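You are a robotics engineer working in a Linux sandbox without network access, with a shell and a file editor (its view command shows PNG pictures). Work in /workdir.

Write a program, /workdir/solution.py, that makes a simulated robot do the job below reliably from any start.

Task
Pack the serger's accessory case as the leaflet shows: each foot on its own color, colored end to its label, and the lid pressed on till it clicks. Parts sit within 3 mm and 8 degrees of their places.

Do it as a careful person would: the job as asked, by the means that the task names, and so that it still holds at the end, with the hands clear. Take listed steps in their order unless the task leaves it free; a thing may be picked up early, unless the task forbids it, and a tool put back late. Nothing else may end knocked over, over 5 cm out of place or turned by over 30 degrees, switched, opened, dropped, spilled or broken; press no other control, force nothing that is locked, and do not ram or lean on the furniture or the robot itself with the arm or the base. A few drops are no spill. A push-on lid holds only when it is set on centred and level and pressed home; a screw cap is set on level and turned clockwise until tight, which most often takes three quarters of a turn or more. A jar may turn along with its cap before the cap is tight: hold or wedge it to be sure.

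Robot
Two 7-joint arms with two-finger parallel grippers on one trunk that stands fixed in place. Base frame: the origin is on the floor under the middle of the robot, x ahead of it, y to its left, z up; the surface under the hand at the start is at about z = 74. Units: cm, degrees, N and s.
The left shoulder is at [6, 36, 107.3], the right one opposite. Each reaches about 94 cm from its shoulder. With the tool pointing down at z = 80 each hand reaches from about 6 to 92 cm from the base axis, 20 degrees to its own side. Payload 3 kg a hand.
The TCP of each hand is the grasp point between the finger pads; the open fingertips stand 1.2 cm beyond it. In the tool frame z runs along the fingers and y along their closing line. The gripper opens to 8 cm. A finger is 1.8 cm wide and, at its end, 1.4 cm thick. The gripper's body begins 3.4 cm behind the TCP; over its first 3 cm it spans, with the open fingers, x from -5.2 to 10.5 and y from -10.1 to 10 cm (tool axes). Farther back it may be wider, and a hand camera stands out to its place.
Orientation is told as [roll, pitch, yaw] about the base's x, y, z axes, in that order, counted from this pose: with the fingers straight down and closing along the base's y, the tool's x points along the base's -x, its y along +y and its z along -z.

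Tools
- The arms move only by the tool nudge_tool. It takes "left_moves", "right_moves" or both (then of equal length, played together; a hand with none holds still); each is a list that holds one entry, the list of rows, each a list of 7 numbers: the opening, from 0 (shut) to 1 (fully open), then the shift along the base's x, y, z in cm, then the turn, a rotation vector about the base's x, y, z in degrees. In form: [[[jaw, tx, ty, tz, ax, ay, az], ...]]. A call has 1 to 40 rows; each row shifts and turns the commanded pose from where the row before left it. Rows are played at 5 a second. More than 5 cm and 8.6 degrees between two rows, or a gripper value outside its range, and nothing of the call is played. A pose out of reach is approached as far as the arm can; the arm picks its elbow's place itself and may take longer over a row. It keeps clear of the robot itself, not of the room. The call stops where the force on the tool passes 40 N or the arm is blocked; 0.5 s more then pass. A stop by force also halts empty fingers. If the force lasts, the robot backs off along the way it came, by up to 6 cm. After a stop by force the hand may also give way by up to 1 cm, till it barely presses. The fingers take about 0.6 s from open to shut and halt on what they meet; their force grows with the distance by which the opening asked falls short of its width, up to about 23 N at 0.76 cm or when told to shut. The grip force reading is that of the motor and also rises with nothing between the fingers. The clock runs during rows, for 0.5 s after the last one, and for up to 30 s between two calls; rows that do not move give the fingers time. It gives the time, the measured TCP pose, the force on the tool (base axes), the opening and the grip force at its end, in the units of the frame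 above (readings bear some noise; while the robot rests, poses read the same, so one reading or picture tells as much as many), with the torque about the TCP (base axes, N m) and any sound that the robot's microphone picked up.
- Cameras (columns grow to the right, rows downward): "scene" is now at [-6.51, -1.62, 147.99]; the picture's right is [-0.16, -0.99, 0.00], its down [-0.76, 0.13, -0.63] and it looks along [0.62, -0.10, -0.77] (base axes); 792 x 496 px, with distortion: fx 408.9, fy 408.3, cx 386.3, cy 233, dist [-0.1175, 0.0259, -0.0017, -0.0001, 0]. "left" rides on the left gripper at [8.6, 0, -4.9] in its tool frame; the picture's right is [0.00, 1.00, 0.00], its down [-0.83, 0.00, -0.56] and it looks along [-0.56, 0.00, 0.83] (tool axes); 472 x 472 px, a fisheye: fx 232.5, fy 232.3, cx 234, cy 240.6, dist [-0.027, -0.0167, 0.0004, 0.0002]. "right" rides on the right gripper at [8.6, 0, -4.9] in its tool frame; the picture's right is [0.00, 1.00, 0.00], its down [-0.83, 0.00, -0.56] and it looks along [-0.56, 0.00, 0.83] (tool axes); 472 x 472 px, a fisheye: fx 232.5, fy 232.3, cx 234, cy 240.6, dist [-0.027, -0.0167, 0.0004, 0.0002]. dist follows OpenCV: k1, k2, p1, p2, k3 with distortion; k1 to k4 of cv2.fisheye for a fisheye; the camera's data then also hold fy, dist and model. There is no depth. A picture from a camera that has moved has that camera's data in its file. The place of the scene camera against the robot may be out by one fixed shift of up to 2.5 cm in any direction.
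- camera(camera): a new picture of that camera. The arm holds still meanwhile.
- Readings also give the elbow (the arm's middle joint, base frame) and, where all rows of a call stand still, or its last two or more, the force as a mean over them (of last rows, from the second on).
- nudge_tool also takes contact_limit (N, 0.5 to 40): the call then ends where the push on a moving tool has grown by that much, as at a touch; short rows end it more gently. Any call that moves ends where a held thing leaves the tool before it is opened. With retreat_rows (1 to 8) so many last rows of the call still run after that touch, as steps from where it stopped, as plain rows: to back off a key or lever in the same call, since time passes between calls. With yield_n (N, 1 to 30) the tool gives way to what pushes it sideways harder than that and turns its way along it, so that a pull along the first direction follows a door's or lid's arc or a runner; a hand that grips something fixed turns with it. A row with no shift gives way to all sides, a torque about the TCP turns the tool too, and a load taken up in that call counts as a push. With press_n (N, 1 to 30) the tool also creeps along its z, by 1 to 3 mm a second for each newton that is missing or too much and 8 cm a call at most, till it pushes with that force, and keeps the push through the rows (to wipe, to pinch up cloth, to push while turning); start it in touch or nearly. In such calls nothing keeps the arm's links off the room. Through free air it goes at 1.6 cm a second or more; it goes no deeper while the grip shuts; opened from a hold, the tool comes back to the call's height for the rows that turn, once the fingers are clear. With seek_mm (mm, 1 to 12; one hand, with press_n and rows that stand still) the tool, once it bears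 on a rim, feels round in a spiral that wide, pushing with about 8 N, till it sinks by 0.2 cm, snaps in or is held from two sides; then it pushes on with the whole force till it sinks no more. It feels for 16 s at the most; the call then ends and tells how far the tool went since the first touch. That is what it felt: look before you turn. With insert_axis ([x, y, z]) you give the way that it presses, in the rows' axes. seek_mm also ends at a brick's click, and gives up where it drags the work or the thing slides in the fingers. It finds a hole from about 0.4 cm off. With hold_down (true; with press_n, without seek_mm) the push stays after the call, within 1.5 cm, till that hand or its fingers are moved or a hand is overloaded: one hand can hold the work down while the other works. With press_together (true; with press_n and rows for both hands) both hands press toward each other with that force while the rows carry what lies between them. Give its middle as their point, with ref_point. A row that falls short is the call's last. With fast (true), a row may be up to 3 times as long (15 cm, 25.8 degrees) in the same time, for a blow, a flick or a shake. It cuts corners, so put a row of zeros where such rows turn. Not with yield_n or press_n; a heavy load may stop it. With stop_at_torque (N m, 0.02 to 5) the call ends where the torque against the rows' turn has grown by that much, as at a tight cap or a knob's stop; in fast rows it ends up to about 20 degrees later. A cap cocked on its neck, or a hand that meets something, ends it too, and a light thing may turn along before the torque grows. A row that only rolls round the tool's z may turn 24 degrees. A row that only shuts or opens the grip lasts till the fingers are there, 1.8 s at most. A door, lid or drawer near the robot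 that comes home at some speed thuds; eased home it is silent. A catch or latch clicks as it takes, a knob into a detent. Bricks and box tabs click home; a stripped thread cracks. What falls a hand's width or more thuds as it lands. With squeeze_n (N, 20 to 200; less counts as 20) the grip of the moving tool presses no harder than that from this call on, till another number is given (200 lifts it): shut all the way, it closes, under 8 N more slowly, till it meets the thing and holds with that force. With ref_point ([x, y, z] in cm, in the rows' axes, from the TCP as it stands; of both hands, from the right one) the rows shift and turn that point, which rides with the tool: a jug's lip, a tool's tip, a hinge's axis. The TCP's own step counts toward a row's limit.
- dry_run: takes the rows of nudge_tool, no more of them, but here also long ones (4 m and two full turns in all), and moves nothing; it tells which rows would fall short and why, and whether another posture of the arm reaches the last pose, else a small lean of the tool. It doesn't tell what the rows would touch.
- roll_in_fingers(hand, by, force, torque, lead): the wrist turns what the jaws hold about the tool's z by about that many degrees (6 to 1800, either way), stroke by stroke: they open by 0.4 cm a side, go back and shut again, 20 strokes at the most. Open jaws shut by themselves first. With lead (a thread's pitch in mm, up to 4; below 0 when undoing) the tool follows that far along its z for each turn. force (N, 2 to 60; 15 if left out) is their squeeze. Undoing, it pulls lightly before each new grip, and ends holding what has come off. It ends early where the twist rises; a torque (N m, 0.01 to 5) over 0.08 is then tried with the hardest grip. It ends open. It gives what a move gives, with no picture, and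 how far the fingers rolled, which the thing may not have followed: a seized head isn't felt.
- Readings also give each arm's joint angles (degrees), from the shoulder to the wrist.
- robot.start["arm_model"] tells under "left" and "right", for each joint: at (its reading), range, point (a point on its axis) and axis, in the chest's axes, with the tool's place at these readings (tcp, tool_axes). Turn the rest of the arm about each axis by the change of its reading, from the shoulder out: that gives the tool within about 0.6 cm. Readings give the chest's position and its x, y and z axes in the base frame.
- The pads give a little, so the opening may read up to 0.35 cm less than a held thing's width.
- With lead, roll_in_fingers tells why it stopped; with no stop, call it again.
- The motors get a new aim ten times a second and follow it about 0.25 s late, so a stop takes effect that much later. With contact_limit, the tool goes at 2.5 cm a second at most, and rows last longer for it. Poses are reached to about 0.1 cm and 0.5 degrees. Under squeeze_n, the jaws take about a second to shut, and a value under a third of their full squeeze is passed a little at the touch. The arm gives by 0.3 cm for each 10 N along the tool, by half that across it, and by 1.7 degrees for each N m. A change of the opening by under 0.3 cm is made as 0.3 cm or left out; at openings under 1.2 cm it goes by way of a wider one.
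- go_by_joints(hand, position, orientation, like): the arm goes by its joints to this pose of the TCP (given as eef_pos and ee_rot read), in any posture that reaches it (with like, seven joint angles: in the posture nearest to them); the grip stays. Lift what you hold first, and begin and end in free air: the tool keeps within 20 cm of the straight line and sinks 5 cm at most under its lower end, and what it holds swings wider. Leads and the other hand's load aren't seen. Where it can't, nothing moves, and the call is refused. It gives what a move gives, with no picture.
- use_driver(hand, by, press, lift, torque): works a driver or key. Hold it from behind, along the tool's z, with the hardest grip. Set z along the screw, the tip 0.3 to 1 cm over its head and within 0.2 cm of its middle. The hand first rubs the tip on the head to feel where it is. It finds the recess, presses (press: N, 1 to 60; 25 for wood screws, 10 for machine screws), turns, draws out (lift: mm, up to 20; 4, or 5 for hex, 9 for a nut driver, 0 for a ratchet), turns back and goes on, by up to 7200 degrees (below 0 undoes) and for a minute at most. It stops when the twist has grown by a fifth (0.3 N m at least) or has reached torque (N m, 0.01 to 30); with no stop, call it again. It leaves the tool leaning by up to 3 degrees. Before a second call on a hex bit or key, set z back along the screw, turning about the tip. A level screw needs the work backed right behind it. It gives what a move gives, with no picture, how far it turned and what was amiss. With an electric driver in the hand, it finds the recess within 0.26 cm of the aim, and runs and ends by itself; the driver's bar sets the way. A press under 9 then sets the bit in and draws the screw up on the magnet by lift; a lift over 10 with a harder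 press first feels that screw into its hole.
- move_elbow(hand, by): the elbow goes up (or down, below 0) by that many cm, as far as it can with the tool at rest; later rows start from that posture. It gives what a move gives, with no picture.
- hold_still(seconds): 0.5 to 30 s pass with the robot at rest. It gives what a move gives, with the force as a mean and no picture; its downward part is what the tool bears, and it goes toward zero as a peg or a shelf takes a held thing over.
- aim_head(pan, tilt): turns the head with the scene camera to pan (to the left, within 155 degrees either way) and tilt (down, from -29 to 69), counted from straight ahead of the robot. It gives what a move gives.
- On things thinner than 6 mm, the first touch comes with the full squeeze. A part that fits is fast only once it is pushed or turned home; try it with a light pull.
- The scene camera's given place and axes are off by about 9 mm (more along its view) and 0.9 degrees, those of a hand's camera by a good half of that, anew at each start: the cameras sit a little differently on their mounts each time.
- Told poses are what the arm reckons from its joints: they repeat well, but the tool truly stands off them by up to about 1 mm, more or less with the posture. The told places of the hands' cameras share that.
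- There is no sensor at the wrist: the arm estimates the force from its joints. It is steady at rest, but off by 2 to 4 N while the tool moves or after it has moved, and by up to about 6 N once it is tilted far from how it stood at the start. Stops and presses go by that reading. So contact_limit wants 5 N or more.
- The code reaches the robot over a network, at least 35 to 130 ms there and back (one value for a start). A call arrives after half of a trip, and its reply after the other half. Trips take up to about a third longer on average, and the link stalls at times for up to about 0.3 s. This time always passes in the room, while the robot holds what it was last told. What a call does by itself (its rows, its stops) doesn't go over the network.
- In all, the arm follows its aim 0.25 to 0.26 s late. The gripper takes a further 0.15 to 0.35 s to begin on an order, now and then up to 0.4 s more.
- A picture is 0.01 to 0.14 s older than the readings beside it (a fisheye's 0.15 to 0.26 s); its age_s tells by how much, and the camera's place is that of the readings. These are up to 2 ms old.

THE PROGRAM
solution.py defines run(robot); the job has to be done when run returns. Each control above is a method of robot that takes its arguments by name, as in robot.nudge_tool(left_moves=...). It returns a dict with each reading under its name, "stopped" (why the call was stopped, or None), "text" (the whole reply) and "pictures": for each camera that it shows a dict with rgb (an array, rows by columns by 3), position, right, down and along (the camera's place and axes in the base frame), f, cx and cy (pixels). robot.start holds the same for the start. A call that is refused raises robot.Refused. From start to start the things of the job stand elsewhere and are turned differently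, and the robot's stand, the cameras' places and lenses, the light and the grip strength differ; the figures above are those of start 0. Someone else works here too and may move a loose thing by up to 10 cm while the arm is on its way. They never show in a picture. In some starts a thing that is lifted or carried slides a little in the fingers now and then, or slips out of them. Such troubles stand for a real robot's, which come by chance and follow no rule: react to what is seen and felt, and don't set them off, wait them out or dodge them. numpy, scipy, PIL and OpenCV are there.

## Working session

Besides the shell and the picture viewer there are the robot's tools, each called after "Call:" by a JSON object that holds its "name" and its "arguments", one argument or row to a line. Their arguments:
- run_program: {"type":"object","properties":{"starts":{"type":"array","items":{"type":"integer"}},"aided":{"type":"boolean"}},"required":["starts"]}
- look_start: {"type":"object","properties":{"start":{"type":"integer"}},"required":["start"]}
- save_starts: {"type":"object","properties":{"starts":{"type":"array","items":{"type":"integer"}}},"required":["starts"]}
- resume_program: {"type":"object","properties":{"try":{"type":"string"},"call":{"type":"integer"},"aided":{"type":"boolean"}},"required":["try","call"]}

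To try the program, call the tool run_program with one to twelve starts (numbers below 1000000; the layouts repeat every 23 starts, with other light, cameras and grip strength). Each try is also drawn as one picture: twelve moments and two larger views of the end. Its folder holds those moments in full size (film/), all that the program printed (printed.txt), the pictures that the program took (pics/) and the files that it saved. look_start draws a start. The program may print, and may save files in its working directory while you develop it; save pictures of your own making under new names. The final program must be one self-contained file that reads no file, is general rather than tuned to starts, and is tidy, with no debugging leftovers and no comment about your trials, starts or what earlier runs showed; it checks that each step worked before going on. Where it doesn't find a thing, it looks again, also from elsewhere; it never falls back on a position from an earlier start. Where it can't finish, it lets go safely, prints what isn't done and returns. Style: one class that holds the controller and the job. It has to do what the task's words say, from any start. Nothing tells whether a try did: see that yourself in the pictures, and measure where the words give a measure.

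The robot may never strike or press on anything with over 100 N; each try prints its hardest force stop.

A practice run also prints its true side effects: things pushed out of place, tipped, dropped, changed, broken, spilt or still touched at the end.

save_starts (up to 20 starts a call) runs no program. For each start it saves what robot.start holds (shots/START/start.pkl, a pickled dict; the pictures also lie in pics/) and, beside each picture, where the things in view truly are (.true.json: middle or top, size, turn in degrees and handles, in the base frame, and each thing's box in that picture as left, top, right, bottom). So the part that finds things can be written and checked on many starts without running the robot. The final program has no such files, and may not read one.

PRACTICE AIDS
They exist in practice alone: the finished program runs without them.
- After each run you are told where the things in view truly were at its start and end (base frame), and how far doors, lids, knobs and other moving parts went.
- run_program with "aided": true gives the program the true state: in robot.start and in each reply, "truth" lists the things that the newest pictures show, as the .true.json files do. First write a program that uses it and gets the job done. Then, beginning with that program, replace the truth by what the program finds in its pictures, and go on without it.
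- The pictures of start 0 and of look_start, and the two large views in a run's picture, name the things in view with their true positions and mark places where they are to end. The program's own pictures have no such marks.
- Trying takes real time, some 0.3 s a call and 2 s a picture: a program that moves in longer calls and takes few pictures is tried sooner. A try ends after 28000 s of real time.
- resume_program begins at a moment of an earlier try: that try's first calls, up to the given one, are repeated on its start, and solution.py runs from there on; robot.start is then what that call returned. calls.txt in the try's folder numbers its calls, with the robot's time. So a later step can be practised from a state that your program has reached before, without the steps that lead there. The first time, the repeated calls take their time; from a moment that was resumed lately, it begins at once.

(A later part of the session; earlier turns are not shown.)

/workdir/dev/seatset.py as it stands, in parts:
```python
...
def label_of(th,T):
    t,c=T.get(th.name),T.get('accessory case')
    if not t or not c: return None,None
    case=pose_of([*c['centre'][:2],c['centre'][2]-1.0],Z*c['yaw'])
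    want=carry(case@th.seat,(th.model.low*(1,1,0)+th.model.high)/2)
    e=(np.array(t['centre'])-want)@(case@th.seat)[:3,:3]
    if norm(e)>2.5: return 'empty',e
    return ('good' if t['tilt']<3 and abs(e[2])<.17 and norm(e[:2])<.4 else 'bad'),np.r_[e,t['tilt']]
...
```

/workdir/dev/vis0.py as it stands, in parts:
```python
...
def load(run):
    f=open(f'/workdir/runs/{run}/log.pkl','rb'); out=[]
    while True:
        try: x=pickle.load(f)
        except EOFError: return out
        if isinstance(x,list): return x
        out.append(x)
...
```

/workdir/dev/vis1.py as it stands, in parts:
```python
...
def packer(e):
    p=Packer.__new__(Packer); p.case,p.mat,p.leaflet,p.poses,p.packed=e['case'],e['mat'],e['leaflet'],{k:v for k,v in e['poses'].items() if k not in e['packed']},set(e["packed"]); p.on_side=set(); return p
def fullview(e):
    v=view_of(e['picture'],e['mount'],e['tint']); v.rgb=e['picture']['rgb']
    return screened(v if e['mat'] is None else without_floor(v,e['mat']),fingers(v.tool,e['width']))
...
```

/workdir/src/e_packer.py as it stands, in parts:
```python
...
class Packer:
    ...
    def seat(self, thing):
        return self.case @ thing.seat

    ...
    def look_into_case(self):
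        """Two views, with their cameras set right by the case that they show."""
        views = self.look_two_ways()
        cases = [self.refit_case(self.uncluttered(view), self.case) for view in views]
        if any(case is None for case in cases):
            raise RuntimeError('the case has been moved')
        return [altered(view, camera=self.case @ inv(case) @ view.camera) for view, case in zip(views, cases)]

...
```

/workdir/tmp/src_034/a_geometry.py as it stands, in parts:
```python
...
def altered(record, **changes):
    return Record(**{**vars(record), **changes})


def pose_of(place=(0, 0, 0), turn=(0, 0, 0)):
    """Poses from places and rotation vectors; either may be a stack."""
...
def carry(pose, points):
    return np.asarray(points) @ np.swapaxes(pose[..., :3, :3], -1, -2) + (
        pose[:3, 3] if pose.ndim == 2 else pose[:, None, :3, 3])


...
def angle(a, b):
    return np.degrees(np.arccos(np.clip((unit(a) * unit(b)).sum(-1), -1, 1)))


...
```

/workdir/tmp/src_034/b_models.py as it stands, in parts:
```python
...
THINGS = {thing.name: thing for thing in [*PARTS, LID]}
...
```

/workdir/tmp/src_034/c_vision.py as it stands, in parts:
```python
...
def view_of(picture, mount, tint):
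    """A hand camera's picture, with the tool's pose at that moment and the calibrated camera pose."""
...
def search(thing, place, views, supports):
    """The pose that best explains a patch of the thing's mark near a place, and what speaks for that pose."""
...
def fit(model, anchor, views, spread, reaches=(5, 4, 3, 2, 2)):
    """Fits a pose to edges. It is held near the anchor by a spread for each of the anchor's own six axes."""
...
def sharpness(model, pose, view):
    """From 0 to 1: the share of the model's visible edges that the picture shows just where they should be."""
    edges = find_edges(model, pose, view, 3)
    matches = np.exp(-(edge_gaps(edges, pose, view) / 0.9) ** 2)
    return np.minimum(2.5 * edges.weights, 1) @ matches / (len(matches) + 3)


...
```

```bash
cd /workdir && cat dev/seatset.py; cat dev/seats.py; cat dev/bench2.py; ls tmp/*.pkl; ls runs/*/log.pkl | wc -l; df -h . | tail -1
```

```text
"""collects seat checks -> tmp/seatset.pkl : (run, kind, name, entries, label, err)"""
exec(open('/workdir/dev/vis1.py').read())
import os
def label_of(th,T):
    t,c=T.get(th.name),T.get('accessory case')
    if not t or not c: return None,None
    case=pose_of([*c['centre'][:2],c['centre'][2]-1.0],Z*c['yaw'])
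    want=carry(case@th.seat,(th.model.low*(1,1,0)+th.model.high)/2)
    e=(np.array(t['centre'])-want)@(case@th.seat)[:3,:3]
    if norm(e)>2.5: return 'empty',e
    return ('good' if t['tilt']<3 and abs(e[2])<.17 and norm(e[:2])<.4 else 'bad'),np.r_[e,t['tilt']]
out=[]
for run in sorted(os.path.basename(os.path.dirname(f)) for a in sys.argv[1:] for f in glob.glob(f'/workdir/runs/{a}*/log.pkl')):
    L=load(run); i=0; T={}
    while i<len(L):
        e=L[i]; w=e['where'][0]
        if w in ('attempt','inspect','check_seat','put_in') and e['held'] is None:
            g=[e]+([L[i+1]] if i+1<len(L) and L[i+1]['where']==e['where'] and L[i+1]['call']-e['call']<=2 else [])
            i+=len(g)
            T={t['name']:t for x in g for t in x['truth']}
            if w=='inspect':
                x=carry(inv(e['case']),view_of(e['picture'],e['mount'],e['tint']).tool[:3,3])
                first=not(i-len(g)>0 and L[i-len(g)-1]['where'][0]=='inspect' and e['call']-L[i-len(g)-1]['call']<5)
                names=[n for n in e['packed'] if THINGS[n].seat[0,3]*(-1 if first else 1)>0]
            else: names=[e['thing']]
            for n in names:
                if n=='lid': continue
                lab,err=label_of(THINGS[n],T)
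                if lab: out.append((run,w,n,g,lab,err))
        else: i+=1
pickle.dump(out,open('/workdir/tmp/seatset.pkl','wb'))
import collections
print(collections.Counter((o[0][:3],o[1],o[4]) for o in out))
import glob,re,sys,numpy as np,collections
C=collections.Counter()
for f in sorted(glob.glob('/workdir/runs/0*_start*/trace.txt')):
    run=f.split('/')[3]
    if int(run[:3])<int(sys.argv[1]): continue
    for l in open(f):
        m=re.search(r'check_seat (.*?) (True|False) err \[(.*?)\] dyaw ([-\d.]+) tilt ([\d.]+)/(\d+)',l)
        if not m: continue
        e=np.array(m.group(3).split(),float); home=np.linalg.norm(e[:2])<0.4 and abs(e[2])<0.17 and int(m.group(6))<4
        C[m.group(2),home]+=1
        if (m.group(2)=='True')!=home: print(run,l[:170].rstrip())
print(C)
"""approach benchmark"""
exec(open('/workdir/dev/bench.py').read().split("def do(")[0])
def approaches(L):
    out=[];i=0
    while i<len(L)-1:
        a,b=L[i],L[i+1]
        if a['where'][0]=='approach' and b['where'][0]=='approach' and a['thing']==b['thing'] and a['hand']==b['hand'] and b['call']-a['call']<=4: out.append((a,b)); i+=2
        else: i+=1
    return out
ONLY=[a[2:] for a in sys.argv[1:] if a.startswith('--')]
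def do(run):
    L=load(run); out=[]; rows=[]
    for a,b in approaches(L):
        th=THINGS[a['thing']]
        if ONLY and not any(o in th.name for o in ONLY): continue
        p=packer(a); va,vb=fullview(a),fullview(b); ta,tb=tr(a,th.name),tr(b,th.name)
        if not ta: continue
        got=[]; note=p.note
        p.note=lambda t,g:(got.append(g),note(t,g))[1]
        shifted=not tb or norm(np.subtract(ta['centre'],tb['centre']))>.3
        ok1=p.sight(th,[va]); x1=err(th,p.poses[th.name],ta)
        ok2=ok1 and p.sight(th,[va,vb]); x=err(th,p.poses[th.name],ta)
        oncase=(abs(carry(inv(a['case']),ta['centre'])[:2])<(13,8.5)).all()
        if ok2==shifted or (ok2 and bad(x)): out.append('%s %d %s ok %s %s moved %s%s w %s | %s | %s'%(run[4:],a['call'],th.name,ok1,ok2,shifted,' ONCASE'*int(oncase),np.round([g.worth for g in got],1),show(x1),show(x)))
        if ok2 and not shifted: rows.append((th.name,ta['tilt'],*x[0],*x[1:3],0,oncase))
    return '\n'.join(out),rows
if __name__=='__main__':
    runs=[a for a in sys.argv[1:] if a[0]!='-'] or DATA; R=[]
    with Pool(2) as p:
        for r,rows in p.imap(do,runs):
            R+=rows
            if r: print(r,flush=True)
    for n in THINGS:
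        x=np.array([r[2:8] for r in R if r[0]==n and r[1]<2 and not r[8]])
        if len(x): print('%-16s %2d mean %s sd %s minw %.1f'%(n,len(x),x.mean(0).round(2),x.std(0).round(2),x[:,5].min()))
tmp/calib.pkl
tmp/case1.pkl
tmp/colours.pkl
tmp/deltas.pkl
tmp/labels_011_start0.pkl
tmp/labels_011_start2.pkl
tmp/labels_017_start1.pkl
tmp/labels_017_start10.pkl
tmp/labels_017_start11.pkl
tmp/labels_017_start13.pkl
tmp/labels_017_start22.pkl
tmp/labels_017_start4.pkl
tmp/labels_017_start7.pkl
tmp/labels_017_start9.pkl
tmp/leafy.pkl
tmp/loads.pkl
tmp/mem.pkl
tmp/nt2.pkl
tmp/seat.pkl
tmp/seat3.pkl
tmp/seatset.pkl
tmp/slides.pkl
111
/dev/vda        252G   19G   63G  23% /
```

```bash
cd /workdir && sed -n 153,170p runs/036_start1005/trace.txt; cat dev/vis0.py; grep -h "pick width" runs/0{21,23,30,34,36}*/trace.txt | wc -l; python3 - <<'E'
import glob,re,collections,numpy as np
D=collections.defaultdict(list)
for f in sorted(glob.glob('/workdir/runs/0*_start*/trace.txt')):
    run=f.split('/')[3]
    if int(run[:3])<19: continue
    thing=None;plan=None;sight=None
    for l in open(f):
        if l.startswith('-- '): thing=l[3:l.index(' failures')]
        if 'choose_plan' in l: plan=l
        if ' sight ' in l: sight=l
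        m=re.search(r'pick width ([\d.]+)/([\d.]+)',l)
        if m and plan and 'direct' in plan:
            t=re.search(r'tilt [\d.]+/(\d+)',sight or '')
            D[thing].append((float(m[1])-float(m[2]),float(m[1]),float(m[2]),run,int(t[1]) if t else -1))
for k,v in D.items():
    d=np.array([x[0] for x in v]); v.sort()
    print(k,len(v),'median %.2f'%np.median(d),'pct',np.percentile(d,[0,2,10,90,98,100]).round(2))
    print('    ',[(round(x[0],2),x[2],x[3][:3]+x[3][9:],x[4]) for x in v[:2]+v[-4:]])
E
```

```text
 328   576s l press to -0.00: z 0.05 F 0.6 (0.0s)
 334   583s l check_seat needle case True err [0.08 0.02 0.03] dyaw -0.4 tilt 0.0/0 distinct True off  (0.1s)
-- oil bottle failures 0
 335   583s l choose_plan RELOC ax0 skew 4 pitch 8 roll 1 open 8.0/6.6 str 58.2 tw -37 -> [64. 36.] pitch 42 tw 45 (1.0s)
 339   593s l sight oil bottle at [71.7 29.6 74. ] err [-0.04  0.01 -0.35] dyaw 1.7 tilt 0.0/30 (1.8s)
 340   593s l choose_plan direct ax1 skew 0 pitch -0 roll 0 open 4.7/2.3 str 58.5 tw -130 -> [62. -2.] pitch -0 tw -2 (0.1s)
 342   601s l sight oil bottle at [71.7 29.6 74. ] err [-0.04  0.01 -0.35] dyaw 1.7 tilt 0.0/30 (2.4s)
 343   601s l choose_plan direct ax1 skew 0 pitch -0 roll 0 open 4.7/2.3 str 58.5 tw -130 -> [62. -2.] pitch -0 tw -2 (0.1s)
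      shut 2.7
 347   611s l pick width 2.70/2.30 (0.0s)
 349   616s l measure_load held change [ 0.   -0.08  0.   -0.   -0.    0.  ] err [ 0.06 -0.12 -0.39] dyaw -0.3 tilt 0.4/30; goal [ 0.19  0.02 -0.06 -0.22]; case err [-0.01  0.01  0.  ] dyaw -0.5 tilt 0.0/0 (0.6s)
 351   620s l press to 0.20: z 0.22 F -0.8 (0.0s)
 352   622s l press to -0.35: z -0.00 F 5.4 (0.0s)
 353   624s l press to -0.05: z -0.00 F 1.9 (0.0s)
 359   631s l check_seat oil bottle True err [ 0.15 -0.28 -0.25] dyaw 0.5 tilt 0.0/17 distinct True off  (0.2s)
-- needle inserter failures 0
 360   631s l choose_plan direct ax1 skew 0 pitch -10 roll 0 open 3.6/1.2 str 55.0 tw -76 -> [ 68. -14.] pitch -10 tw 2 (0.1s)
 364   642s l sight needle inserter at [65.9 22.6 74.9] err [-0.05  0.07 -0.01] dyaw -0.5 tilt 0.0/0 (1.4s)
import glob,pickle,time,sys
for _f in sorted(glob.glob('/workdir/src/[a-e]_*.py')): exec(compile(open(_f).read(),_f,'exec'))
np.set_printoptions(precision=3,suppress=True,linewidth=170)
def load(run):
    f=open(f'/workdir/runs/{run}/log.pkl','rb'); out=[]
    while True:
        try: x=pickle.load(f)
        except EOFError: return out
        if isinstance(x,list): return x
        out.append(x)
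def save(n,im): cv2.imwrite('/workdir/tmp/'+n,np.ascontiguousarray(im[:,:,::-1]))
def grid(ims,n):
    ims=list(ims)
    while len(ims)%n: ims.append(np.zeros_like(ims[0]))
    return np.vstack([np.hstack(ims[i:i+n]) for i in range(0,len(ims),n)])
def tool_pose(r,h):
    p=np.eye(4); p[:3,:3]=Rotation.from_euler('xyz',r[h+'_ee_rot'],degrees=True).as_matrix()@np.diag([-1.,1,-1]); p[:3,3]=r[h+'_eef_pos']; return p
def truth_pose(t): return pose_of([*t['centre'][:2],t['foot_top_z'][0]],[0,0,t['yaw']])
def truths(L):
    T={}
    for l in L:
        for t in l[2]['truth']: T.setdefault(t['name'],t)
    return T
def crop(view,centre,half,size,model=None,pose=None,found=False,gain=1):
    """magnified picture around a point with the model's visible edges"""
    c=project(view,np.array([centre]))[0]; k=size/(2*half)
    A=np.array([[k,0,size/2-k*c[0]],[0,k,size/2-k*c[1]]]); im=cv2.warpAffine(view.rgb,A,(size,size),flags=cv2.INTER_CUBIC)
    im=np.clip(im*float(gain),0,255).astype(np.uint8)
    if model is not None:
        e=find_edges(model,pose,view,2)
        for p,f in zip(project(view,carry(pose,e.points)),e.found):
            cv2.circle(im,tuple(np.round((A@[*p,1])*8).astype(int)),8,(0,255,255),-1,cv2.LINE_AA,3)
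            if found: cv2.circle(im,tuple(np.round((A@[*f,1])*8).astype(int)),6,(255,0,255),-1,cv2.LINE_AA,3)
    return im
RUNS=['009_start%d'%s for s in (1,2,4,6,8,9,12,16,20,22)]
def bounds_report(model,obs,reach=2.5,quiet=False):
    """obs: list of (pose,view). robust shift of each box bound"""
    E=[(find_edges(model,p,v,reach),p,v) for p,v in obs]; out={}
    for i,(mat,rings) in enumerate(model.solids):
        lo,hi=rings.reshape(-1,3).min(0),rings.reshape(-1,3).max(0); line=[]
        for ax in range(3):
            for val in (lo[ax],hi[ax]):
                G=[];S=[];W=[]
                for e,p,v in E:
                    if not len(e.points): continue
                    sel=(abs(e.points[:,ax]-val)<.015)&(e.points>lo-.02).all(1)&(e.points<hi+.02).all(1)
                    if not sel.any(): continue
                    g=edge_gaps(e,p,v); s=(edge_gaps(e,p@pose_of(np.eye(3)[ax]*.01),v)-g)/.01
                    G+=list(g[sel]);S+=list(s[sel]);W+=list(e.weights[sel])
                G,S,W=map(np.array,(G,S,W))
                if len(G)<10 or (W*S*S).sum()<300: line.append('%6.2f (  --- )'%val); continue
                d=0
                for _ in range(20):
                    w=W*W/(1+((G+S*d)/.5)**2); d=-(w*S*G).sum()/(w*S*S).sum()
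                line.append('%6.2f (%6.2f)'%(val,val+d)); out[i,ax,val]=val+d
        if not quiet: print('%-7s'%mat,' '.join(line))
    return out
PART={p.name:p for p in PARTS}
def part_truth(t):
    return pose_of([*t['centre'][:2],t['foot_top_z'][0]],[0,0,t['yaw']+(90 if 'foot' in t['name'] else 0)])
def mounts(): return pickle.load(open('/workdir/tmp/calib.pkl','rb'))
def mkview(r,h,mount,tint=USUAL_TINT):
    v=view_of(r['pictures'][h],mount,tint); v.rgb=r['pictures'][h]['rgb']; v.opening=r[h+'_grip_width']; return v
815
piping foot 61 median -0.06 pct [-0.09 -0.08 -0.08 -0.04 -0.03 -0.03]
     [(-0.09, 1.78, '02147', -1), (-0.08, 1.78, '02146', -1), (-0.04, 1.78, '03483', 0), (-0.04, 1.78, '03494', 0), (-0.03, 1.78, '03073', -1), (-0.03, 1.78, '03087', -1)]
elastic foot 61 median -0.07 pct [-0.1  -0.1  -0.08 -0.05 -0.04 -0.04]
     [(-0.1, 1.78, '02151', -1), (-0.1, 1.78, '02152', -1), (-0.04, 1.78, '03083', -1), (-0.04, 1.78, '034109', 0), (-0.04, 1.78, '03483', 0), (-0.04, 1.78, '03494', 0)]
blind hem foot 61 median -0.06 pct [-0.11 -0.09 -0.08 -0.04 -0.04 -0.03]
     [(-0.11, 1.78, '03081', -1), (-0.09, 1.78, '01912', -1), (-0.04, 1.78, '034109', 0), (-0.04, 1.78, '03483', 0), (-0.04, 1.78, '03494', 0), (-0.03, 1.78, '03087', -1)]
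cording foot 57 median -0.06 pct [-0.09 -0.09 -0.08 -0.04 -0.03 -0.02]
     [(-0.09, 1.78, '02147', -1), (-0.09, 1.78, '03070', -1), (-0.04, 1.78, '03494', 0), (-0.03, 1.78, '03087', -1), (-0.03, 1.78, '0361000', 0), (-0.02, 1.78, '03496', 0)]
ruffle foot 62 median -0.07 pct [-0.09 -0.09 -0.08 -0.04 -0.02  0.01]
     [(-0.09, 1.78, '02147', -1), (-0.09, 1.78, '02355', -1), (-0.04, 1.78, '03494', 0), (-0.04, 1.78, '0361005', 0), (-0.02, 1.78, '034104', 0), (0.01, 1.78, '01920', -1)]
beading foot 67 median -0.07 pct [-0.11 -0.09 -0.08 -0.05 -0.04  0.  ]
     [(-0.11, 1.78, '02166', -1), (-0.09, 1.78, '02147', -1), (-0.04, 1.78, '034109', 0), (-0.04, 1.78, '03483', 0), (-0.04, 1.78, '03494', 0), (0.0, 1.78, '01918', -1)]
thimble 58 median -0.10 pct [-0.17 -0.16 -0.14 -0.06 -0.05 -0.04]
     [(-0.17, 1.72, '03077', -1), (-0.16, 1.72, '02166', -1), (-0.06, 1.72, '034104', 0), (-0.06, 1.72, '03483', 0), (-0.05, 1.72, '034109', 0), (-0.04, 1.72, '02359', -1)]
needle case 59 median -0.01 pct [-0.03 -0.03 -0.02  0.02  0.02  0.02]
     [(-0.03, 1.52, '02350', -1), (-0.03, 1.52, '03077', -1), (0.02, 1.52, '0199', -1), (0.02, 1.52, '02358', -1), (0.02, 1.52, '02358', -1), (0.02, 1.52, '034104', 0)]
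oil bottle 62 median 0.03 pct [0.   0.   0.   0.05 0.4  0.4 ]
     [(0.0, 2.3, '02147', -1), (0.0, 2.3, '02151', -1), (0.06, 2.3, '03087', -1), (0.38, 2.3, '034108', 29), (0.4, 2.3, '01916', -1), (0.4, 2.3, '0361005', 30)]
needle inserter 57 median -0.09 pct [-0.11 -0.11 -0.11 -0.08 -0.03  0.  ]
     [(-0.11, 1.2, '02151', -1), (-0.11, 1.2, '03077', -1), (-0.07, 1.2, '03087', -1), (-0.05, 1.2, '03483', 0), (-0.03, 1.2, '02361', -1), (0.0, 1.2, '02165', -1)]
looper brush 59 median -0.08 pct [-0.35 -0.35 -0.32 -0.06 -0.03  0.15]
     [(-0.35, 1.44, '02350', -1), (-0.35, 1.44, '03478', 0), (-0.05, 1.18, '0199', -1), (-0.05, 1.18, '03087', -1), (-0.03, 1.18, '03483', 0), (0.15, 1.18, '034109', 90)]
lid 53 median 0.08 pct [0.06 0.07 0.07 0.1  0.1  0.1 ]
     [(0.06, 1.5, '034110', 0), (0.07, 1.5, '01915', -1), (0.1, 1.5, '02759', -1), (0.1, 1.5, '03082', -1), (0.1, 1.5, '03090', -1), (0.1, 1.5, '034106', 0)]
```

```bash
cd /workdir && cp -r src tmp/src_v1 && sed -i "s/if w in ('attempt','inspect','check_seat','put_in')/if w in ('attempt','inspect','check_seat','put_in','look_at_seat')/" dev/seatset.py && export OMP_NUM_THREADS=1 && time python3 dev/seatset.py 017 018 019 021 023 030 034 036 && ls -la tmp/seatset.pkl && cat tmp/seat3.py tmp/seat4.py; grep -n -A14 "looper brush failures" runs/034_start109/trace.txt | cut -c1-190 | head -50
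```

```text
Counter({('018', 'inspect', 'good'): 234, ('030', 'inspect', 'good'): 179, ('023', 'inspect', 'good'): 160, ('034', 'inspect', 'good'): 142, ('018', 'attempt', 'good'): 140, ('034', 'put_in', 'good'): 129, ('030', 'put_in', 'good'): 126, ('019', 'inspect', 'good'): 118, ('019', 'put_in', 'good'): 108, ('021', 'inspect', 'good'): 108, ('021', 'put_in', 'good'): 104, ('023', 'put_in', 'good'): 81, ('017', 'check_seat', 'good'): 62, ('023', 'look_at_seat', 'bad'): 54, ('023', 'look_at_seat', 'empty'): 45, ('017', 'inspect', 'good'): 33, ('017', 'check_seat', 'bad'): 32, ('036', 'inspect', 'good'): 30, ('036', 'put_in', 'good'): 21, ('021', 'look_at_seat', 'good'): 6, ('034', 'look_at_seat', 'good'): 6, ('023', 'look_at_seat', 'good'): 5, ('030', 'look_at_seat', 'good'): 5, ('034', 'look_at_seat', 'bad'): 4, ('034', 'put_in', 'bad'): 3, ('036', 'look_at_seat', 'good'): 3, ('018', 'attempt', 'bad'): 2, ('018', 'inspect', 'empty'): 2, ('018', 'inspect', 'bad'): 2, ('019', 'look_at_seat', 'bad'): 2, ('019', 'put_in', 'bad'): 2, ('021', 'put_in', 'bad'): 2, ('021', 'inspect', 'bad'): 2, ('019', 'inspect', 'bad'): 1, ('023', 'put_in', 'bad'): 1, ('034', 'inspect', 'bad'): 1, ('036', 'put_in', 'bad'): 1, ('036', 'inspect', 'bad'): 1, ('036', 'look_at_seat', 'bad'): 1})
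-rw-r--r-- 1 agent agent 1527612786 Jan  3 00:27 tmp/seatset.pkl
exec(open('/workdir/dev/bench.py').read().split("def do(")[0])
D=pickle.load(open('/workdir/tmp/seatset.pkl','rb'))
def fits(thing,seat,views):
    model, above_rim = thing.model, thing.model.edges[:, 2] > thing.depth + 0.05
    crown, tip = altered(model, edges=model.edges[above_rim], tangents=model.tangents[above_rim]), 14 / model.high[0]
    ways = [((0.35, 0, 0.25), -tip * Y), ((0.45, 0, 0.5), 0 * Y), ((0, 0.3, 0.3), 20 * X), ((0, 0.45, 0.5), 42 * X)]
    starts = [pose_of(np.multiply(shift, (side, side, 1)), side * turn) for shift, turn in ways for side in (1, -1)]
    poses = [fit(crown, seat @ start, views, (0.2, 0.2, 0.15, 5, 3, 3), reaches=(4, 3, 2, 2)) for start in [np.eye(4), *starts]]
    poses.append(fit(crown, seat, views, (0.12, 0.12, 0.03, .3, .3, 2), reaches=(3, 2, 2)))
    return [dict(s=[sharpness(crown,p,v) for v in views],miss=norm(carry(p, crown.edges) - carry(seat, crown.edges), axis=1).max(),d=np.r_[change(np.eye(4),inv(seat)@p)]) for p in poses]
def do(i):
    run,w,n,g,lab,err=D[i]; th=THINGS[n]; p=packer(g[0])
    p.packed=set(p.packed); p.poses={k:v for k,v in p.poses.items() if k not in p.packed}; p.look_two_ways=lambda:[fullview(e) for e in g]
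    try: views=p.look_into_case()
    except RuntimeError: print('lost',run,g[0]['call']); return []
    pix=[norm(project(v,(p.case@th.seat)[None,:3,3])[0]-v.centre) for v in views]
    out=[dict(i=i,run=run,w=w,n=n,lab=lab,err=err,call=g[0]['call'],pix=pix,f=fits(th,p.case@th.seat,views))]
    if w!='inspect' and i%2==0:
        for t in [t for t in PARTS if t.name not in p.packed and t is not th and norm((t.seat-th.seat)[:3,3])<7][:1]:
            tt=next((x for e in g for x in e['truth'] if x['name']==t.name),None)
            if tt is None or norm(np.array(tt['centre'])-(p.case@t.seat)[:3,3])>5:
                out.append(dict(i=i,run=run,w=w,n=t.name,lab='empty',err=None,call=g[0]['call'],pix=pix,f=fits(t,p.case@t.seat,views)))
    return out
with Pool(2) as p: R=sum(p.map(do,range(len(D)),chunksize=8),[])
pickle.dump(R,open('/workdir/tmp/seat3.pkl','wb'))
import pickle,numpy as np,collections
np.set_printoptions(precision=2,suppress=True,linewidth=200)
R=pickle.load(open('/workdir/tmp/seat3.pkl','rb'))
for r in R:
    S=np.array([np.mean(f['s']) for f in r['f']]); M=np.array([f['miss'] for f in r['f']])
    r['near']=S[M<.43].max() if (M<.43).any() else 0; r['far']=S[M>=.43].max() if (M>=.43).any() else 0; r['tight']=S[-1]; r['best']=S.max()
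for w in ('close','inspect'):
  for lab in ('good','bad','empty'):
    r=[x for x in R if (x['w']=='inspect')==(w=='inspect') and x['lab']==lab]
    if not r: continue
    q=[0,2,5,10,25,50,75,90,95,98,100]
    print(w,lab,len(r)); print('   near-far ',np.percentile([x['near']-x['far'] for x in r],q)); print('   tight-best',np.percentile([x['tight']-x['best'] for x in r],q)); print('   tight    ',np.percentile([x['tight'] for x in r],q))
print('bad'); 
for x in sorted([x for x in R if x['lab']=='bad'],key=lambda x:x['best']-x['tight'])[:14]: print(x['run'],x['call'],x['w'],x['n'],x['err'],'tight %.2f near %.2f far %.2f'%(x['tight'],x['near'],x['far']))
print('good close')
for x in sorted([x for x in R if x['lab']=='good' and x['w']!='inspect'],key=lambda x:x['near']-x['far'])[:10]: print(x['run'],x['call'],x['w'],x['n'],x['err'],'tight %.2f near %.2f far %.2f'%(x['tight'],x['near'],x['far']),np.array(x['pix']))
204:-- looper brush failures 0
205-      joints left [ 12. -31. -18. 156. -12.  54.   3.] -> [ -4. -30.  -2. 156.  -2.  54.  -5.] [-0.03 -0.02  0.01] [0.1, 0.1, 0.0] None
206- 429   829s r choose_plan RELOC ax1 skew 2 pitch -16 roll -0 open 6.6/1.2 str 70.9 tw -26 -> [46. -8.] pitch -16 tw -53 (0.9s)
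207- 433   838s r sight looper brush at [81.4 -3.  74.9] err [-0.01  0.18 -0.09] dyaw -0.1 tilt 0.0/0 (0.9s)
208- 434   838s r choose_plan RELOC ax1 skew 2 pitch -16 roll -0 open 6.6/1.2 str 71.0 tw -27 -> [46. -8.] pitch -16 tw -53 (0.8s)
209- 436   845s r sight looper brush at [81.4 -3.  74.9] err [-0.02  0.18 -0.09] dyaw -0.1 tilt 0.0/0 (1.3s)
210- 437   845s r choose_plan RELOC ax1 skew 2 pitch -16 roll -0 open 6.6/1.2 str 71.0 tw -27 -> [46. -8.] pitch -16 tw -53 (0.8s)
211-      shut 1.15
212- 441   855s r pick width 1.15/1.18 (0.0s)
213:-- looper brush failures 0
214-      joints right [-40. -28.  15. 154.   8.  54. -32.] -> [ -8. -28. -17. 154. -10.  53. -18.] [-0.04 -0.02  0.  ] [0.1, -0.3, 0.1] None
215- 449   870s l choose_plan direct ax1 skew 0 pitch -0 roll 0 open 3.6/1.2 str 52.5 tw 39 -> [71.  7.] pitch -0 tw -20 (0.2s)
216- 453   878s l sight looper brush at [46.6 -8.  74.8] err [0.61 0.07 0.14] dyaw -1.1 tilt 90.0/0 (0.9s)
217- 454   878s l choose_plan RELOC ax2 skew 0 pitch 6 roll 0 open 2.9/0.5 str 54.9 tw 39 -> [46. -8.] pitch 4 tw -21 (0.9s)
218- 456   884s l sight looper brush at [46.6 -8.  74.8] err [0.61 0.07 0.14] dyaw -1.1 tilt 90.0/0 (1.2s)
219- 457   884s l choose_plan RELOC ax2 skew 0 pitch 6 roll 0 open 2.9/0.5 str 54.9 tw 39 -> [46. -8.] pitch 4 tw -21 (0.9s)
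220-      shut 1.74
221- 461   893s l pick width 1.74/0.46 (0.0s)
222:-- looper brush failures 0
223- 466   899s l choose_plan RELOC ax2 skew 31 pitch 1 roll -10 open 3.8/0.5 str 54.0 tw -17 -> [ 43. -12.] pitch 1 tw -1 (0.9s)
224- 470   907s l sight looper brush at [46.5 -7.6 74. ] err [ 0.11  0.02 -0.17] dyaw 1.0 tilt 0.0/90 (0.8s)
225- 471   907s l choose_plan direct ax1 skew 0 pitch -0 roll 0 open 3.6/1.2 str 52.4 tw -5 -> [71.  7.] pitch 0 tw -20 (0.1s)
226- 473   912s l sight looper brush at [46.5 -7.6 74. ] err [ 0.11  0.02 -0.17] dyaw 1.0 tilt 0.0/90 (1.2s)
227- 474   912s l choose_plan direct ax1 skew 0 pitch -0 roll 0 open 3.6/1.2 str 52.4 tw -5 -> [71.  7.] pitch 0 tw -20 (0.1s)
228-      shut 1.33
229- 478   920s l pick width 1.33/1.18 (0.0s)
230- 480   924s l measure_load held change [-0.   -0.05  0.   -0.   -0.    0.01] err [ 0.1  -0.05 -0.06] dyaw 0.2 tilt 0.1/90; goal [ 0.09 -0.04 -0.01 -0.1 ]; case err [-0.14  0.    0.  ] dy
231- 482   928s l press to 0.20: z 0.53 F 3.2 (0.0s)
232- 485   932s l press to 0.20: z 0.43 F 3.5 (0.0s)
233- 488   936s l press to 0.20: z 0.40 F 3.6 (0.0s)
234- 491   940s l press to 0.20: z 0.57 F 5.4 (0.0s)
235- 494   944s l press to 0.20: z 0.42 F 1.8 (0.0s)
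236- 497   948s l press to 0.20: z 0.37 F 3.6 (0.0s)
--
245:-- looper brush failures 1
246- 526   988s l find_case_again  (6.3s)
247- 527   988s l choose_plan direct ax1 skew 0 pitch -0 roll 0 open 2.4/1.2 str 51.5 tw -32 -> [71.  7.] pitch 0 tw -20 (0.1s)
248- 531  1001s l sight looper brush at [64.1 24.3 74.9] err [-0.1   0.07 -0.2 ] dyaw -0.2 tilt 0.0/90 (0.9s)
249- 532  1001s l choose_plan direct ax1 skew 0 pitch -0 roll 0 open 2.4/1.2 str 51.6 tw -33 -> [71.  7.] pitch -0 tw -20 (0.1s)
250- 534  1006s l sight looper brush at [64.6 24.1 75.7] err [0.05 0.01 0.03] dyaw -0.3 tilt 90.0/90 (1.2s)
251- 535  1006s l choose_plan RELOC ax2 skew 0 pitch -2 roll -0 open 3.0/0.5 str 51.1 tw -34 -> [64. 24.] pitch -1 tw -35 (0.9s)
252-      shut 1.33
253- 539  1016s l pick width 1.33/0.46 (0.0s)
254:-- looper brush failures 0
255- 544  1022s l choose_plan RELOC ax2 skew 31 pitch 1 roll -10 open 3.8/0.5 str 53.7 tw -34 -> [64. 24.] pitch 1 tw -35 (0.9s)
256- 548  1030s l sight looper brush at [62.4 24.1 74.9] err [-0.06  0.01 -0.1 ] dyaw 0.1 tilt 0.0/0 (0.9s)
257- 549  1030s l choose_plan direct ax1 skew 0 pitch -0 roll 0 open 3.6/1.2 str 50.0 tw -34 -> [71.  7.] pitch -0 tw -20 (0.1s)
258- 551  1035s l sight looper brush at [62.4 24.1 74.9] err [-0.06  0.01 -0.1 ] dyaw 0.1 tilt 0.0/0 (1.2s)
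259- 552  1035s l choose_plan direct ax1 skew 0 pitch -0 roll 0 open 3.6/1.2 str 50.0 tw -34 -> [71.  7.] pitch -0 tw -20 (0.1s)
260-      shut 1.12
real	0m28.868s
user	0m13.255s
sys	0m3.849s
```

```bash
cd /workdir && rm tmp/seatset.pkl && cat > dev/seatfits.py <<'E'
"""fits at every logged seat check -> tmp/seatfits.pkl"""
exec(open('/workdir/dev/vis1.py').read())
import os
from multiprocessing import Pool
exec("def label_of"+open('/workdir/dev/seatset.py').read().split("def label_of")[1].split("out=[]")[0])
def groups(run):
    L=load(run); i=0
    while i<len(L):
        e=L[i]; w=e['where'][0]
        if w in ('attempt','inspect','check_seat','put_in','look_at_seat') and e['held'] is None:
            g=[e]+([L[i+1]] if i+1<len(L) and L[i+1]['where']==e['where'] and L[i+1]['call']-e['call']<=2 else [])
            i+=len(g); T={t['name']:t for x in g for t in x['truth']}
            if w=='inspect':
                first=not(i-len(g)>0 and L[i-len(g)-1]['where'][0]=='inspect' and e['call']-L[i-len(g)-1]['call']<5)
                x=carry(inv(e['case']),view_of(e['picture'],e['mount'],e['tint']).camera[:3,3])[0]
                names=[n for n in e['packed'] if THINGS[n].seat[0,3]*(-1 if first else 1)>0]
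            elif w=='look_at_seat' and 'inspect' in e['where']:
                v=view_of(e['picture'],e['mount'],e['tint']); c=[n for n in e['poses'] if n!='lid' and norm((e['poses'][n]-e['case']@THINGS[n].seat)[:3,3])<1.5]
                names=c[:1]
            else: names=[e['thing']]
            yield w,g,[(n,*label_of(THINGS[n],T)) for n in names if n!='lid' and label_of(THINGS[n],T)[0]]
        else: i+=1
def fits(thing,seat,views):
    model, above_rim = thing.model, thing.model.edges[:, 2] > thing.depth + 0.05
    crown, tip = altered(model, edges=model.edges[above_rim], tangents=model.tangents[above_rim]), 14 / model.high[0]
    ways = [((0.35, 0, 0.25), -tip * Y), ((0.45, 0, 0.5), 0 * Y), ((0, 0.3, 0.3), 20 * X), ((0, 0.45, 0.5), 42 * X)]
    starts = [pose_of(np.multiply(shift, (side, side, 1)), side * turn) for shift, turn in ways for side in (1, -1)]
    poses = [fit(crown, seat @ start, views, (0.2, 0.2, 0.15, 5, 3, 3), reaches=(4, 3, 2, 2)) for start in [np.eye(4), *starts]]
    return [dict(s=[sharpness(crown,p,v) for v in views],rel=inv(seat)@p) for p in poses]
def do(run):
    out=[]
    for w,g,items in groups(run):
        if not items: continue
        p=packer(g[0]); p.look_two_ways=lambda:[fullview(e) for e in g]
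        try: views=p.look_into_case()
        except RuntimeError: continue
        for n,lab,err in items:
            if lab!='empty': out.append(dict(run=run,w=w,n=n,lab=lab,err=err,call=g[-1]['call'],f=fits(THINGS[n],p.case@THINGS[n].seat,views)))
    return out
if __name__=='__main__':
    runs=sorted(os.path.basename(os.path.dirname(f)) for a in sys.argv[1:] for f in glob.glob(f'/workdir/runs/{a}*/log.pkl'))
    with Pool(2) as p: R=sum(p.map(do,runs,chunksize=1),[])
    pickle.dump(R,open('/workdir/tmp/seatfits.pkl','wb')); print(len(R))
E
export OMP_NUM_THREADS=1; time python3 dev/seatfits.py 017 019 021 023 030 034 036
```

```text
1536
real	8m35.139s
user	16m16.589s
sys	0m27.389s
```

```bash
cd /workdir && cat > tmp/sf.py <<'E'
exec(open('/workdir/dev/vis0.py').read())
np.set_printoptions(precision=2)
R=pickle.load(open('/workdir/tmp/seatfits.pkl','rb'))
for r in R:
    th=THINGS[r['n']]; cr=th.model.edges[th.model.edges[:,2]>th.depth+.05]
    r['S']=np.array([np.mean(f['s']) for f in r['f']]); P=np.array([f['rel'] for f in r['f']])
    d=carry(P,cr)-cr; r['M']=norm(d,axis=-1).max(1); r['up']=d[...,2].max(1); r['mup']=d[...,2].mean(1); r['tilt']=angle(P[:,:3,2],Z); r['P']=P
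    home=r['M']<.43; r['b']=b=np.argmax(r['S']+.01*home); r['ok']=r['S'][b]>.42 and home[b]
import collections
print(collections.Counter((r['w'],r['lab'],bool(r['ok'])) for r in R))
print('false accepts')
for r in R:
    if r['lab']=='bad' and r['ok']:
        b=r['b']; print(r['run'],r['call'],r['w'],r['n'],r['err'],'S %.2f M %.2f up %.2f mup %.2f tilt %.1f'%(r['S'][b],r['M'][b],r['up'][b],r['mup'][b],r['tilt'][b])); print('    S',r['S'],'M',r['M'])
q=[50,90,95,98,99,100]
for w in ('close','inspect'):
  for n in ['foot','thimble','needle case','oil','inserter','brush']:
    G=[r for r in R if r['lab']=='good' and (r['w']=='inspect')==(w=='inspect') and n in r['n']]; A=[r for r in G if r['ok']]
    print(w,'%-12s'%n,len(A),'/',len(G),*['%s %s'%(k,np.percentile([r[k][r['b']] for r in A],q)) for k in ('M','up','mup','tilt')])
print('bad, rejected, smallest M')
for r in sorted([r for r in R if r['lab']=='bad' and not r['ok'] and r['S'][r['b']]>.42],key=lambda r:r['M'][r['b']])[:16]:
    b=r['b']; print(r['run'],r['call'],r['w'],r['n'],r['err'],'S %.2f M %.2f up %.2f mup %.2f tilt %.1f'%(r['S'][b],r['M'][b],r['up'][b],r['mup'][b],r['tilt'][b]), 'best home %.2f'%max([0,*r['S'][r['M']<.43]]))
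E
OMP_NUM_THREADS=1 python3 tmp/sf.py
```

```text
Counter({('inspect', 'good', True): 756, ('put_in', 'good', True): 565, ('look_at_seat', 'bad', False): 63, ('check_seat', 'good', True): 62, ('check_seat', 'bad', False): 29, ('look_at_seat', 'good', True): 23, ('inspect', 'good', False): 14, ('put_in', 'bad', True): 5, ('put_in', 'bad', False): 4, ('inspect', 'bad', True): 4, ('put_in', 'good', False): 4, ('check_seat', 'bad', True): 3, ('look_at_seat', 'good', False): 3, ('inspect', 'bad', False): 1})
false accepts
017_start4 390 check_seat needle case [ 0.09 -0.05  0.08 90.  ] S 0.67 M 0.18 up 0.17 mup 0.08 tilt 5.9
    S [0.66 0.67 0.65 0.47 0.38 0.62 0.6  0.45 0.43] M [0.16 0.18 0.19 0.33 1.01 0.23 0.37 1.29 0.79]
017_start4 480 check_seat needle case [ 0.09  0.05  0.08 90.  ] S 0.64 M 0.21 up 0.17 mup 0.09 tilt 4.0
    S [0.63 0.64 0.41 0.48 0.37 0.44 0.59 0.51 0.44] M [0.19 0.21 0.54 1.06 0.93 0.52 0.29 1.27 0.77]
017_start9 923 check_seat thimble [ 0.15  0.13  0.   79.  ] S 0.47 M 0.17 up 0.11 mup 0.07 tilt 2.9
    S [0.47 0.45 0.47 0.33 0.37 0.33 0.39 0.34 0.32] M [0.17 0.44 0.56 0.78 0.74 0.69 0.46 1.2  1.09]
019_start17 584 put_in looper brush [0.22 0.05 0.17 2.  ] S 0.59 M 0.37 up 0.32 mup 0.24 tilt 1.2
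    S [0.55 0.59 0.49 0.45 0.53 0.54 0.59 0.34 0.26] M [0.32 0.37 0.51 0.6  0.43 0.44 0.41 0.94 1.25]
019_start17 588 inspect looper brush [0.22 0.05 0.17 2.  ] S 0.64 M 0.36 up 0.30 mup 0.17 tilt 6.3
    S [0.63 0.61 0.59 0.44 0.58 0.55 0.64 0.28 0.31] M [0.29 0.33 0.33 0.89 0.37 0.44 0.36 0.7  1.21]
021_start52 400 put_in looper brush [0.13 0.06 0.17 2.  ] S 0.59 M 0.38 up 0.38 mup 0.23 tilt 7.0
    S [0.53 0.59 0.57 0.47 0.49 0.6  0.54 0.44 0.31] M [0.22 0.38 0.34 0.95 0.5  0.45 0.44 1.   0.72]
021_start52 404 inspect looper brush [0.13 0.06 0.17 2.  ] S 0.60 M 0.32 up 0.31 mup 0.17 tilt 8.7
    S [0.58 0.58 0.58 0.47 0.53 0.59 0.6  0.37 0.42] M [0.15 0.15 0.13 0.88 0.33 0.32 0.32 1.02 0.66]
021_start56 395 put_in looper brush [0.12 0.05 0.17 2.  ] S 0.63 M 0.34 up 0.30 mup 0.18 tilt 2.1
    S [0.63 0.63 0.42 0.62 0.48 0.54 0.57 0.41 0.38] M [0.34 0.36 0.3  0.36 0.84 0.57 0.42 0.82 1.04]
021_start56 399 inspect looper brush [0.12 0.05 0.17 2.  ] S 0.61 M 0.30 up 0.27 mup 0.19 tilt 3.5
    S [0.59 0.6  0.5  0.61 0.39 0.54 0.59 0.31 0.43] M [0.24 0.27 0.38 0.3  0.73 0.38 0.34 0.99 0.76]
034_start91 465 put_in looper brush [0.11 0.05 0.17 2.  ] S 0.51 M 0.19 up 0.18 mup 0.15 tilt 0.9
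    S [0.51 0.51 0.51 0.51 0.37 0.42 0.46 0.3  0.3 ] M [0.19 0.19 0.47 0.22 0.62 0.56 0.37 0.85 0.79]
034_start91 471 inspect looper brush [0.11 0.05 0.17 2.  ] S 0.58 M 0.42 up 0.41 mup 0.26 tilt 2.2
    S [0.57 0.58 0.58 0.47 0.58 0.5  0.56 0.31 0.35] M [0.14 0.42 0.2  0.91 0.46 0.44 0.31 0.79 0.83]
036_start1005 359 put_in oil bottle [-0.11  0.34  0.25 17.  ] S 0.47 M 0.16 up 0.10 mup 0.03 tilt 2.7
    S [0.47 0.37 0.4  0.38 0.41 0.47 0.35 0.4  0.33] M [0.16 0.69 0.69 0.79 0.71 0.69 0.66 1.46 1.22]
close foot         358 / 363 M [0.2  0.25 0.29 0.34 0.37 0.4 ] up [0.18 0.24 0.27 0.31 0.35 0.39] mup [0.12 0.16 0.18 0.2  0.2  0.26] tilt [2.14 3.51 4.09 5.03 6.26 9.04]
close thimble      61 / 62 M [0.11 0.38 0.4  0.4  0.4  0.4 ] up [0.07 0.29 0.3  0.31 0.31 0.32] mup [0.04 0.07 0.09 0.1  0.11 0.12] tilt [ 1.15 14.68 14.99 15.56 15.81 16.07]
close needle case  60 / 60 M [0.1  0.13 0.15 0.15 0.16 0.16] up [0.01 0.04 0.06 0.06 0.07 0.07] mup [-0.03 -0.    0.02  0.03  0.03  0.03] tilt [1.31 2.26 2.68 4.25 4.54 4.62]
close oil          61 / 61 M [0.1  0.15 0.19 0.23 0.24 0.26] up [0.06 0.12 0.15 0.2  0.21 0.22] mup [0.02 0.05 0.05 0.06 0.08 0.11] tilt [1.88 3.09 3.74 4.89 5.41 5.99]
close inserter     54 / 55 M [0.16 0.23 0.25 0.27 0.33 0.4 ] up [0.15 0.22 0.24 0.26 0.32 0.39] mup [0.04 0.08 0.1  0.11 0.12 0.12] tilt [1.63 2.24 4.71 6.78 6.99 7.23]
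close brush        56 / 56 M [0.19 0.23 0.26 0.31 0.36 0.42] up [0.17 0.2  0.22 0.26 0.28 0.29] mup [0.03 0.11 0.13 0.14 0.15 0.17] tilt [2.09 4.67 5.08 5.4  5.55 5.71]
inspect foot         413 / 421 M [0.18 0.28 0.33 0.37 0.4  0.42] up [0.17 0.27 0.31 0.35 0.38 0.41] mup [0.09 0.14 0.16 0.18 0.2  0.24] tilt [2.28 4.17 5.02 5.86 7.17 8.97]
inspect thimble      61 / 64 M [0.1  0.2  0.39 0.42 0.42 0.43] up [0.07 0.19 0.33 0.37 0.37 0.37] mup [0.06 0.1  0.14 0.15 0.16 0.18] tilt [ 0.96  2.17 13.89 14.77 17.41 21.08]
inspect needle case  68 / 68 M [0.11 0.15 0.17 0.19 0.19 0.19] up [-0.02  0.02  0.03  0.04  0.05  0.06] mup [-0.05 -0.03 -0.02 -0.02 -0.01 -0.  ] tilt [0.94 1.43 1.53 1.58 1.69 1.9 ]
inspect oil          77 / 78 M [0.08 0.13 0.16 0.2  0.24 0.29] up [0.05 0.11 0.12 0.14 0.16 0.17] mup [0.02 0.06 0.06 0.08 0.09 0.11] tilt [1.   1.8  2.   2.79 3.36 3.55]
inspect inserter     64 / 64 M [0.15 0.22 0.24 0.25 0.27 0.3 ] up [0.15 0.21 0.22 0.24 0.26 0.29] mup [0.04 0.06 0.08 0.08 0.08 0.08] tilt [ 1.65  2.64  6.98  8.2   9.41 11.35]
inspect brush        73 / 75 M [0.21 0.3  0.32 0.35 0.37 0.42] up [0.19 0.29 0.31 0.33 0.36 0.41] mup [0.02 0.07 0.09 0.11 0.12 0.13] tilt [ 3.36  8.28  8.71 10.29 11.03 11.49]
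bad, rejected, smallest M
034_start78 596 look_at_seat looper brush [ 0.43 -0.04  0.27  2.  ] S 0.57 M 0.48 up 0.23 mup 0.20 tilt 0.8 best home 0.00
017_start4 732 check_seat looper brush [0.42 0.05 0.27 2.  ] S 0.67 M 0.52 up 0.37 mup 0.24 tilt 1.9 best home 0.00
017_start22 188 check_seat ruffle foot [0.27 0.   0.33 7.  ] S 0.43 M 0.52 up 0.43 mup 0.24 tilt 4.6 best home 0.30
019_start16 366 look_at_seat oil bottle [-0.11  0.34  0.25 16.  ] S 0.62 M 0.55 up 0.48 mup 0.17 tilt 13.9 best home 0.00
017_start1 97 check_seat piping foot [0.19 0.07 0.3  7.  ] S 0.54 M 0.55 up 0.49 mup 0.26 tilt 6.1 best home 0.52
019_start13 398 look_at_seat needle inserter [ 0.18 -0.05  0.3   4.  ] S 0.52 M 0.56 up 0.50 mup 0.37 tilt 2.9 best home 0.00
017_start9 1004 check_seat thimble [ 0.35  0.13  0.   76.  ] S 0.49 M 0.56 up 0.55 mup 0.29 tilt 15.5 best home 0.36
036_start1005 449 look_at_seat oil bottle [-0.11  0.34  0.25 17.  ] S 0.46 M 0.56 up 0.55 mup 0.33 tilt 4.5 best home 0.35
034_start108 501 put_in oil bottle [ 0.    0.42  0.25 17.  ] S 0.45 M 0.60 up 0.58 mup 0.11 tilt 20.2 best home 0.40
036_start1005 433 inspect oil bottle [-0.11  0.34  0.25 17.  ] S 0.46 M 0.63 up 0.62 mup 0.42 tilt 6.9 best home 0.36
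017_start1 358 check_seat ruffle foot [0.14 0.04 0.23 7.  ] S 0.56 M 0.64 up 0.60 mup 0.35 tilt 6.3 best home 0.48
036_start1005 437 look_at_seat oil bottle [-0.11  0.34  0.25 17.  ] S 0.51 M 0.66 up 0.60 mup 0.35 tilt 11.3 best home 0.44
023_start58 706 put_in beading foot [ 0.13 -0.    0.19  7.  ] S 0.63 M 0.66 up 0.65 mup 0.35 tilt 7.3 best home 0.52
023_start58 710 look_at_seat beading foot [ 0.13 -0.    0.19  7.  ] S 0.57 M 0.67 up 0.66 mup 0.34 tilt 8.0 best home 0.42
034_start78 592 put_in looper brush [ 0.43 -0.04  0.27  2.  ] S 0.56 M 0.69 up 0.57 mup 0.32 tilt 5.0 best home 0.00
017_start1 778 check_seat needle inserter [-0.4  -0.02  0.5   0.  ] S 0.60 M 0.69 up 0.59 mup 0.55 tilt 0.6 best home 0.27
```

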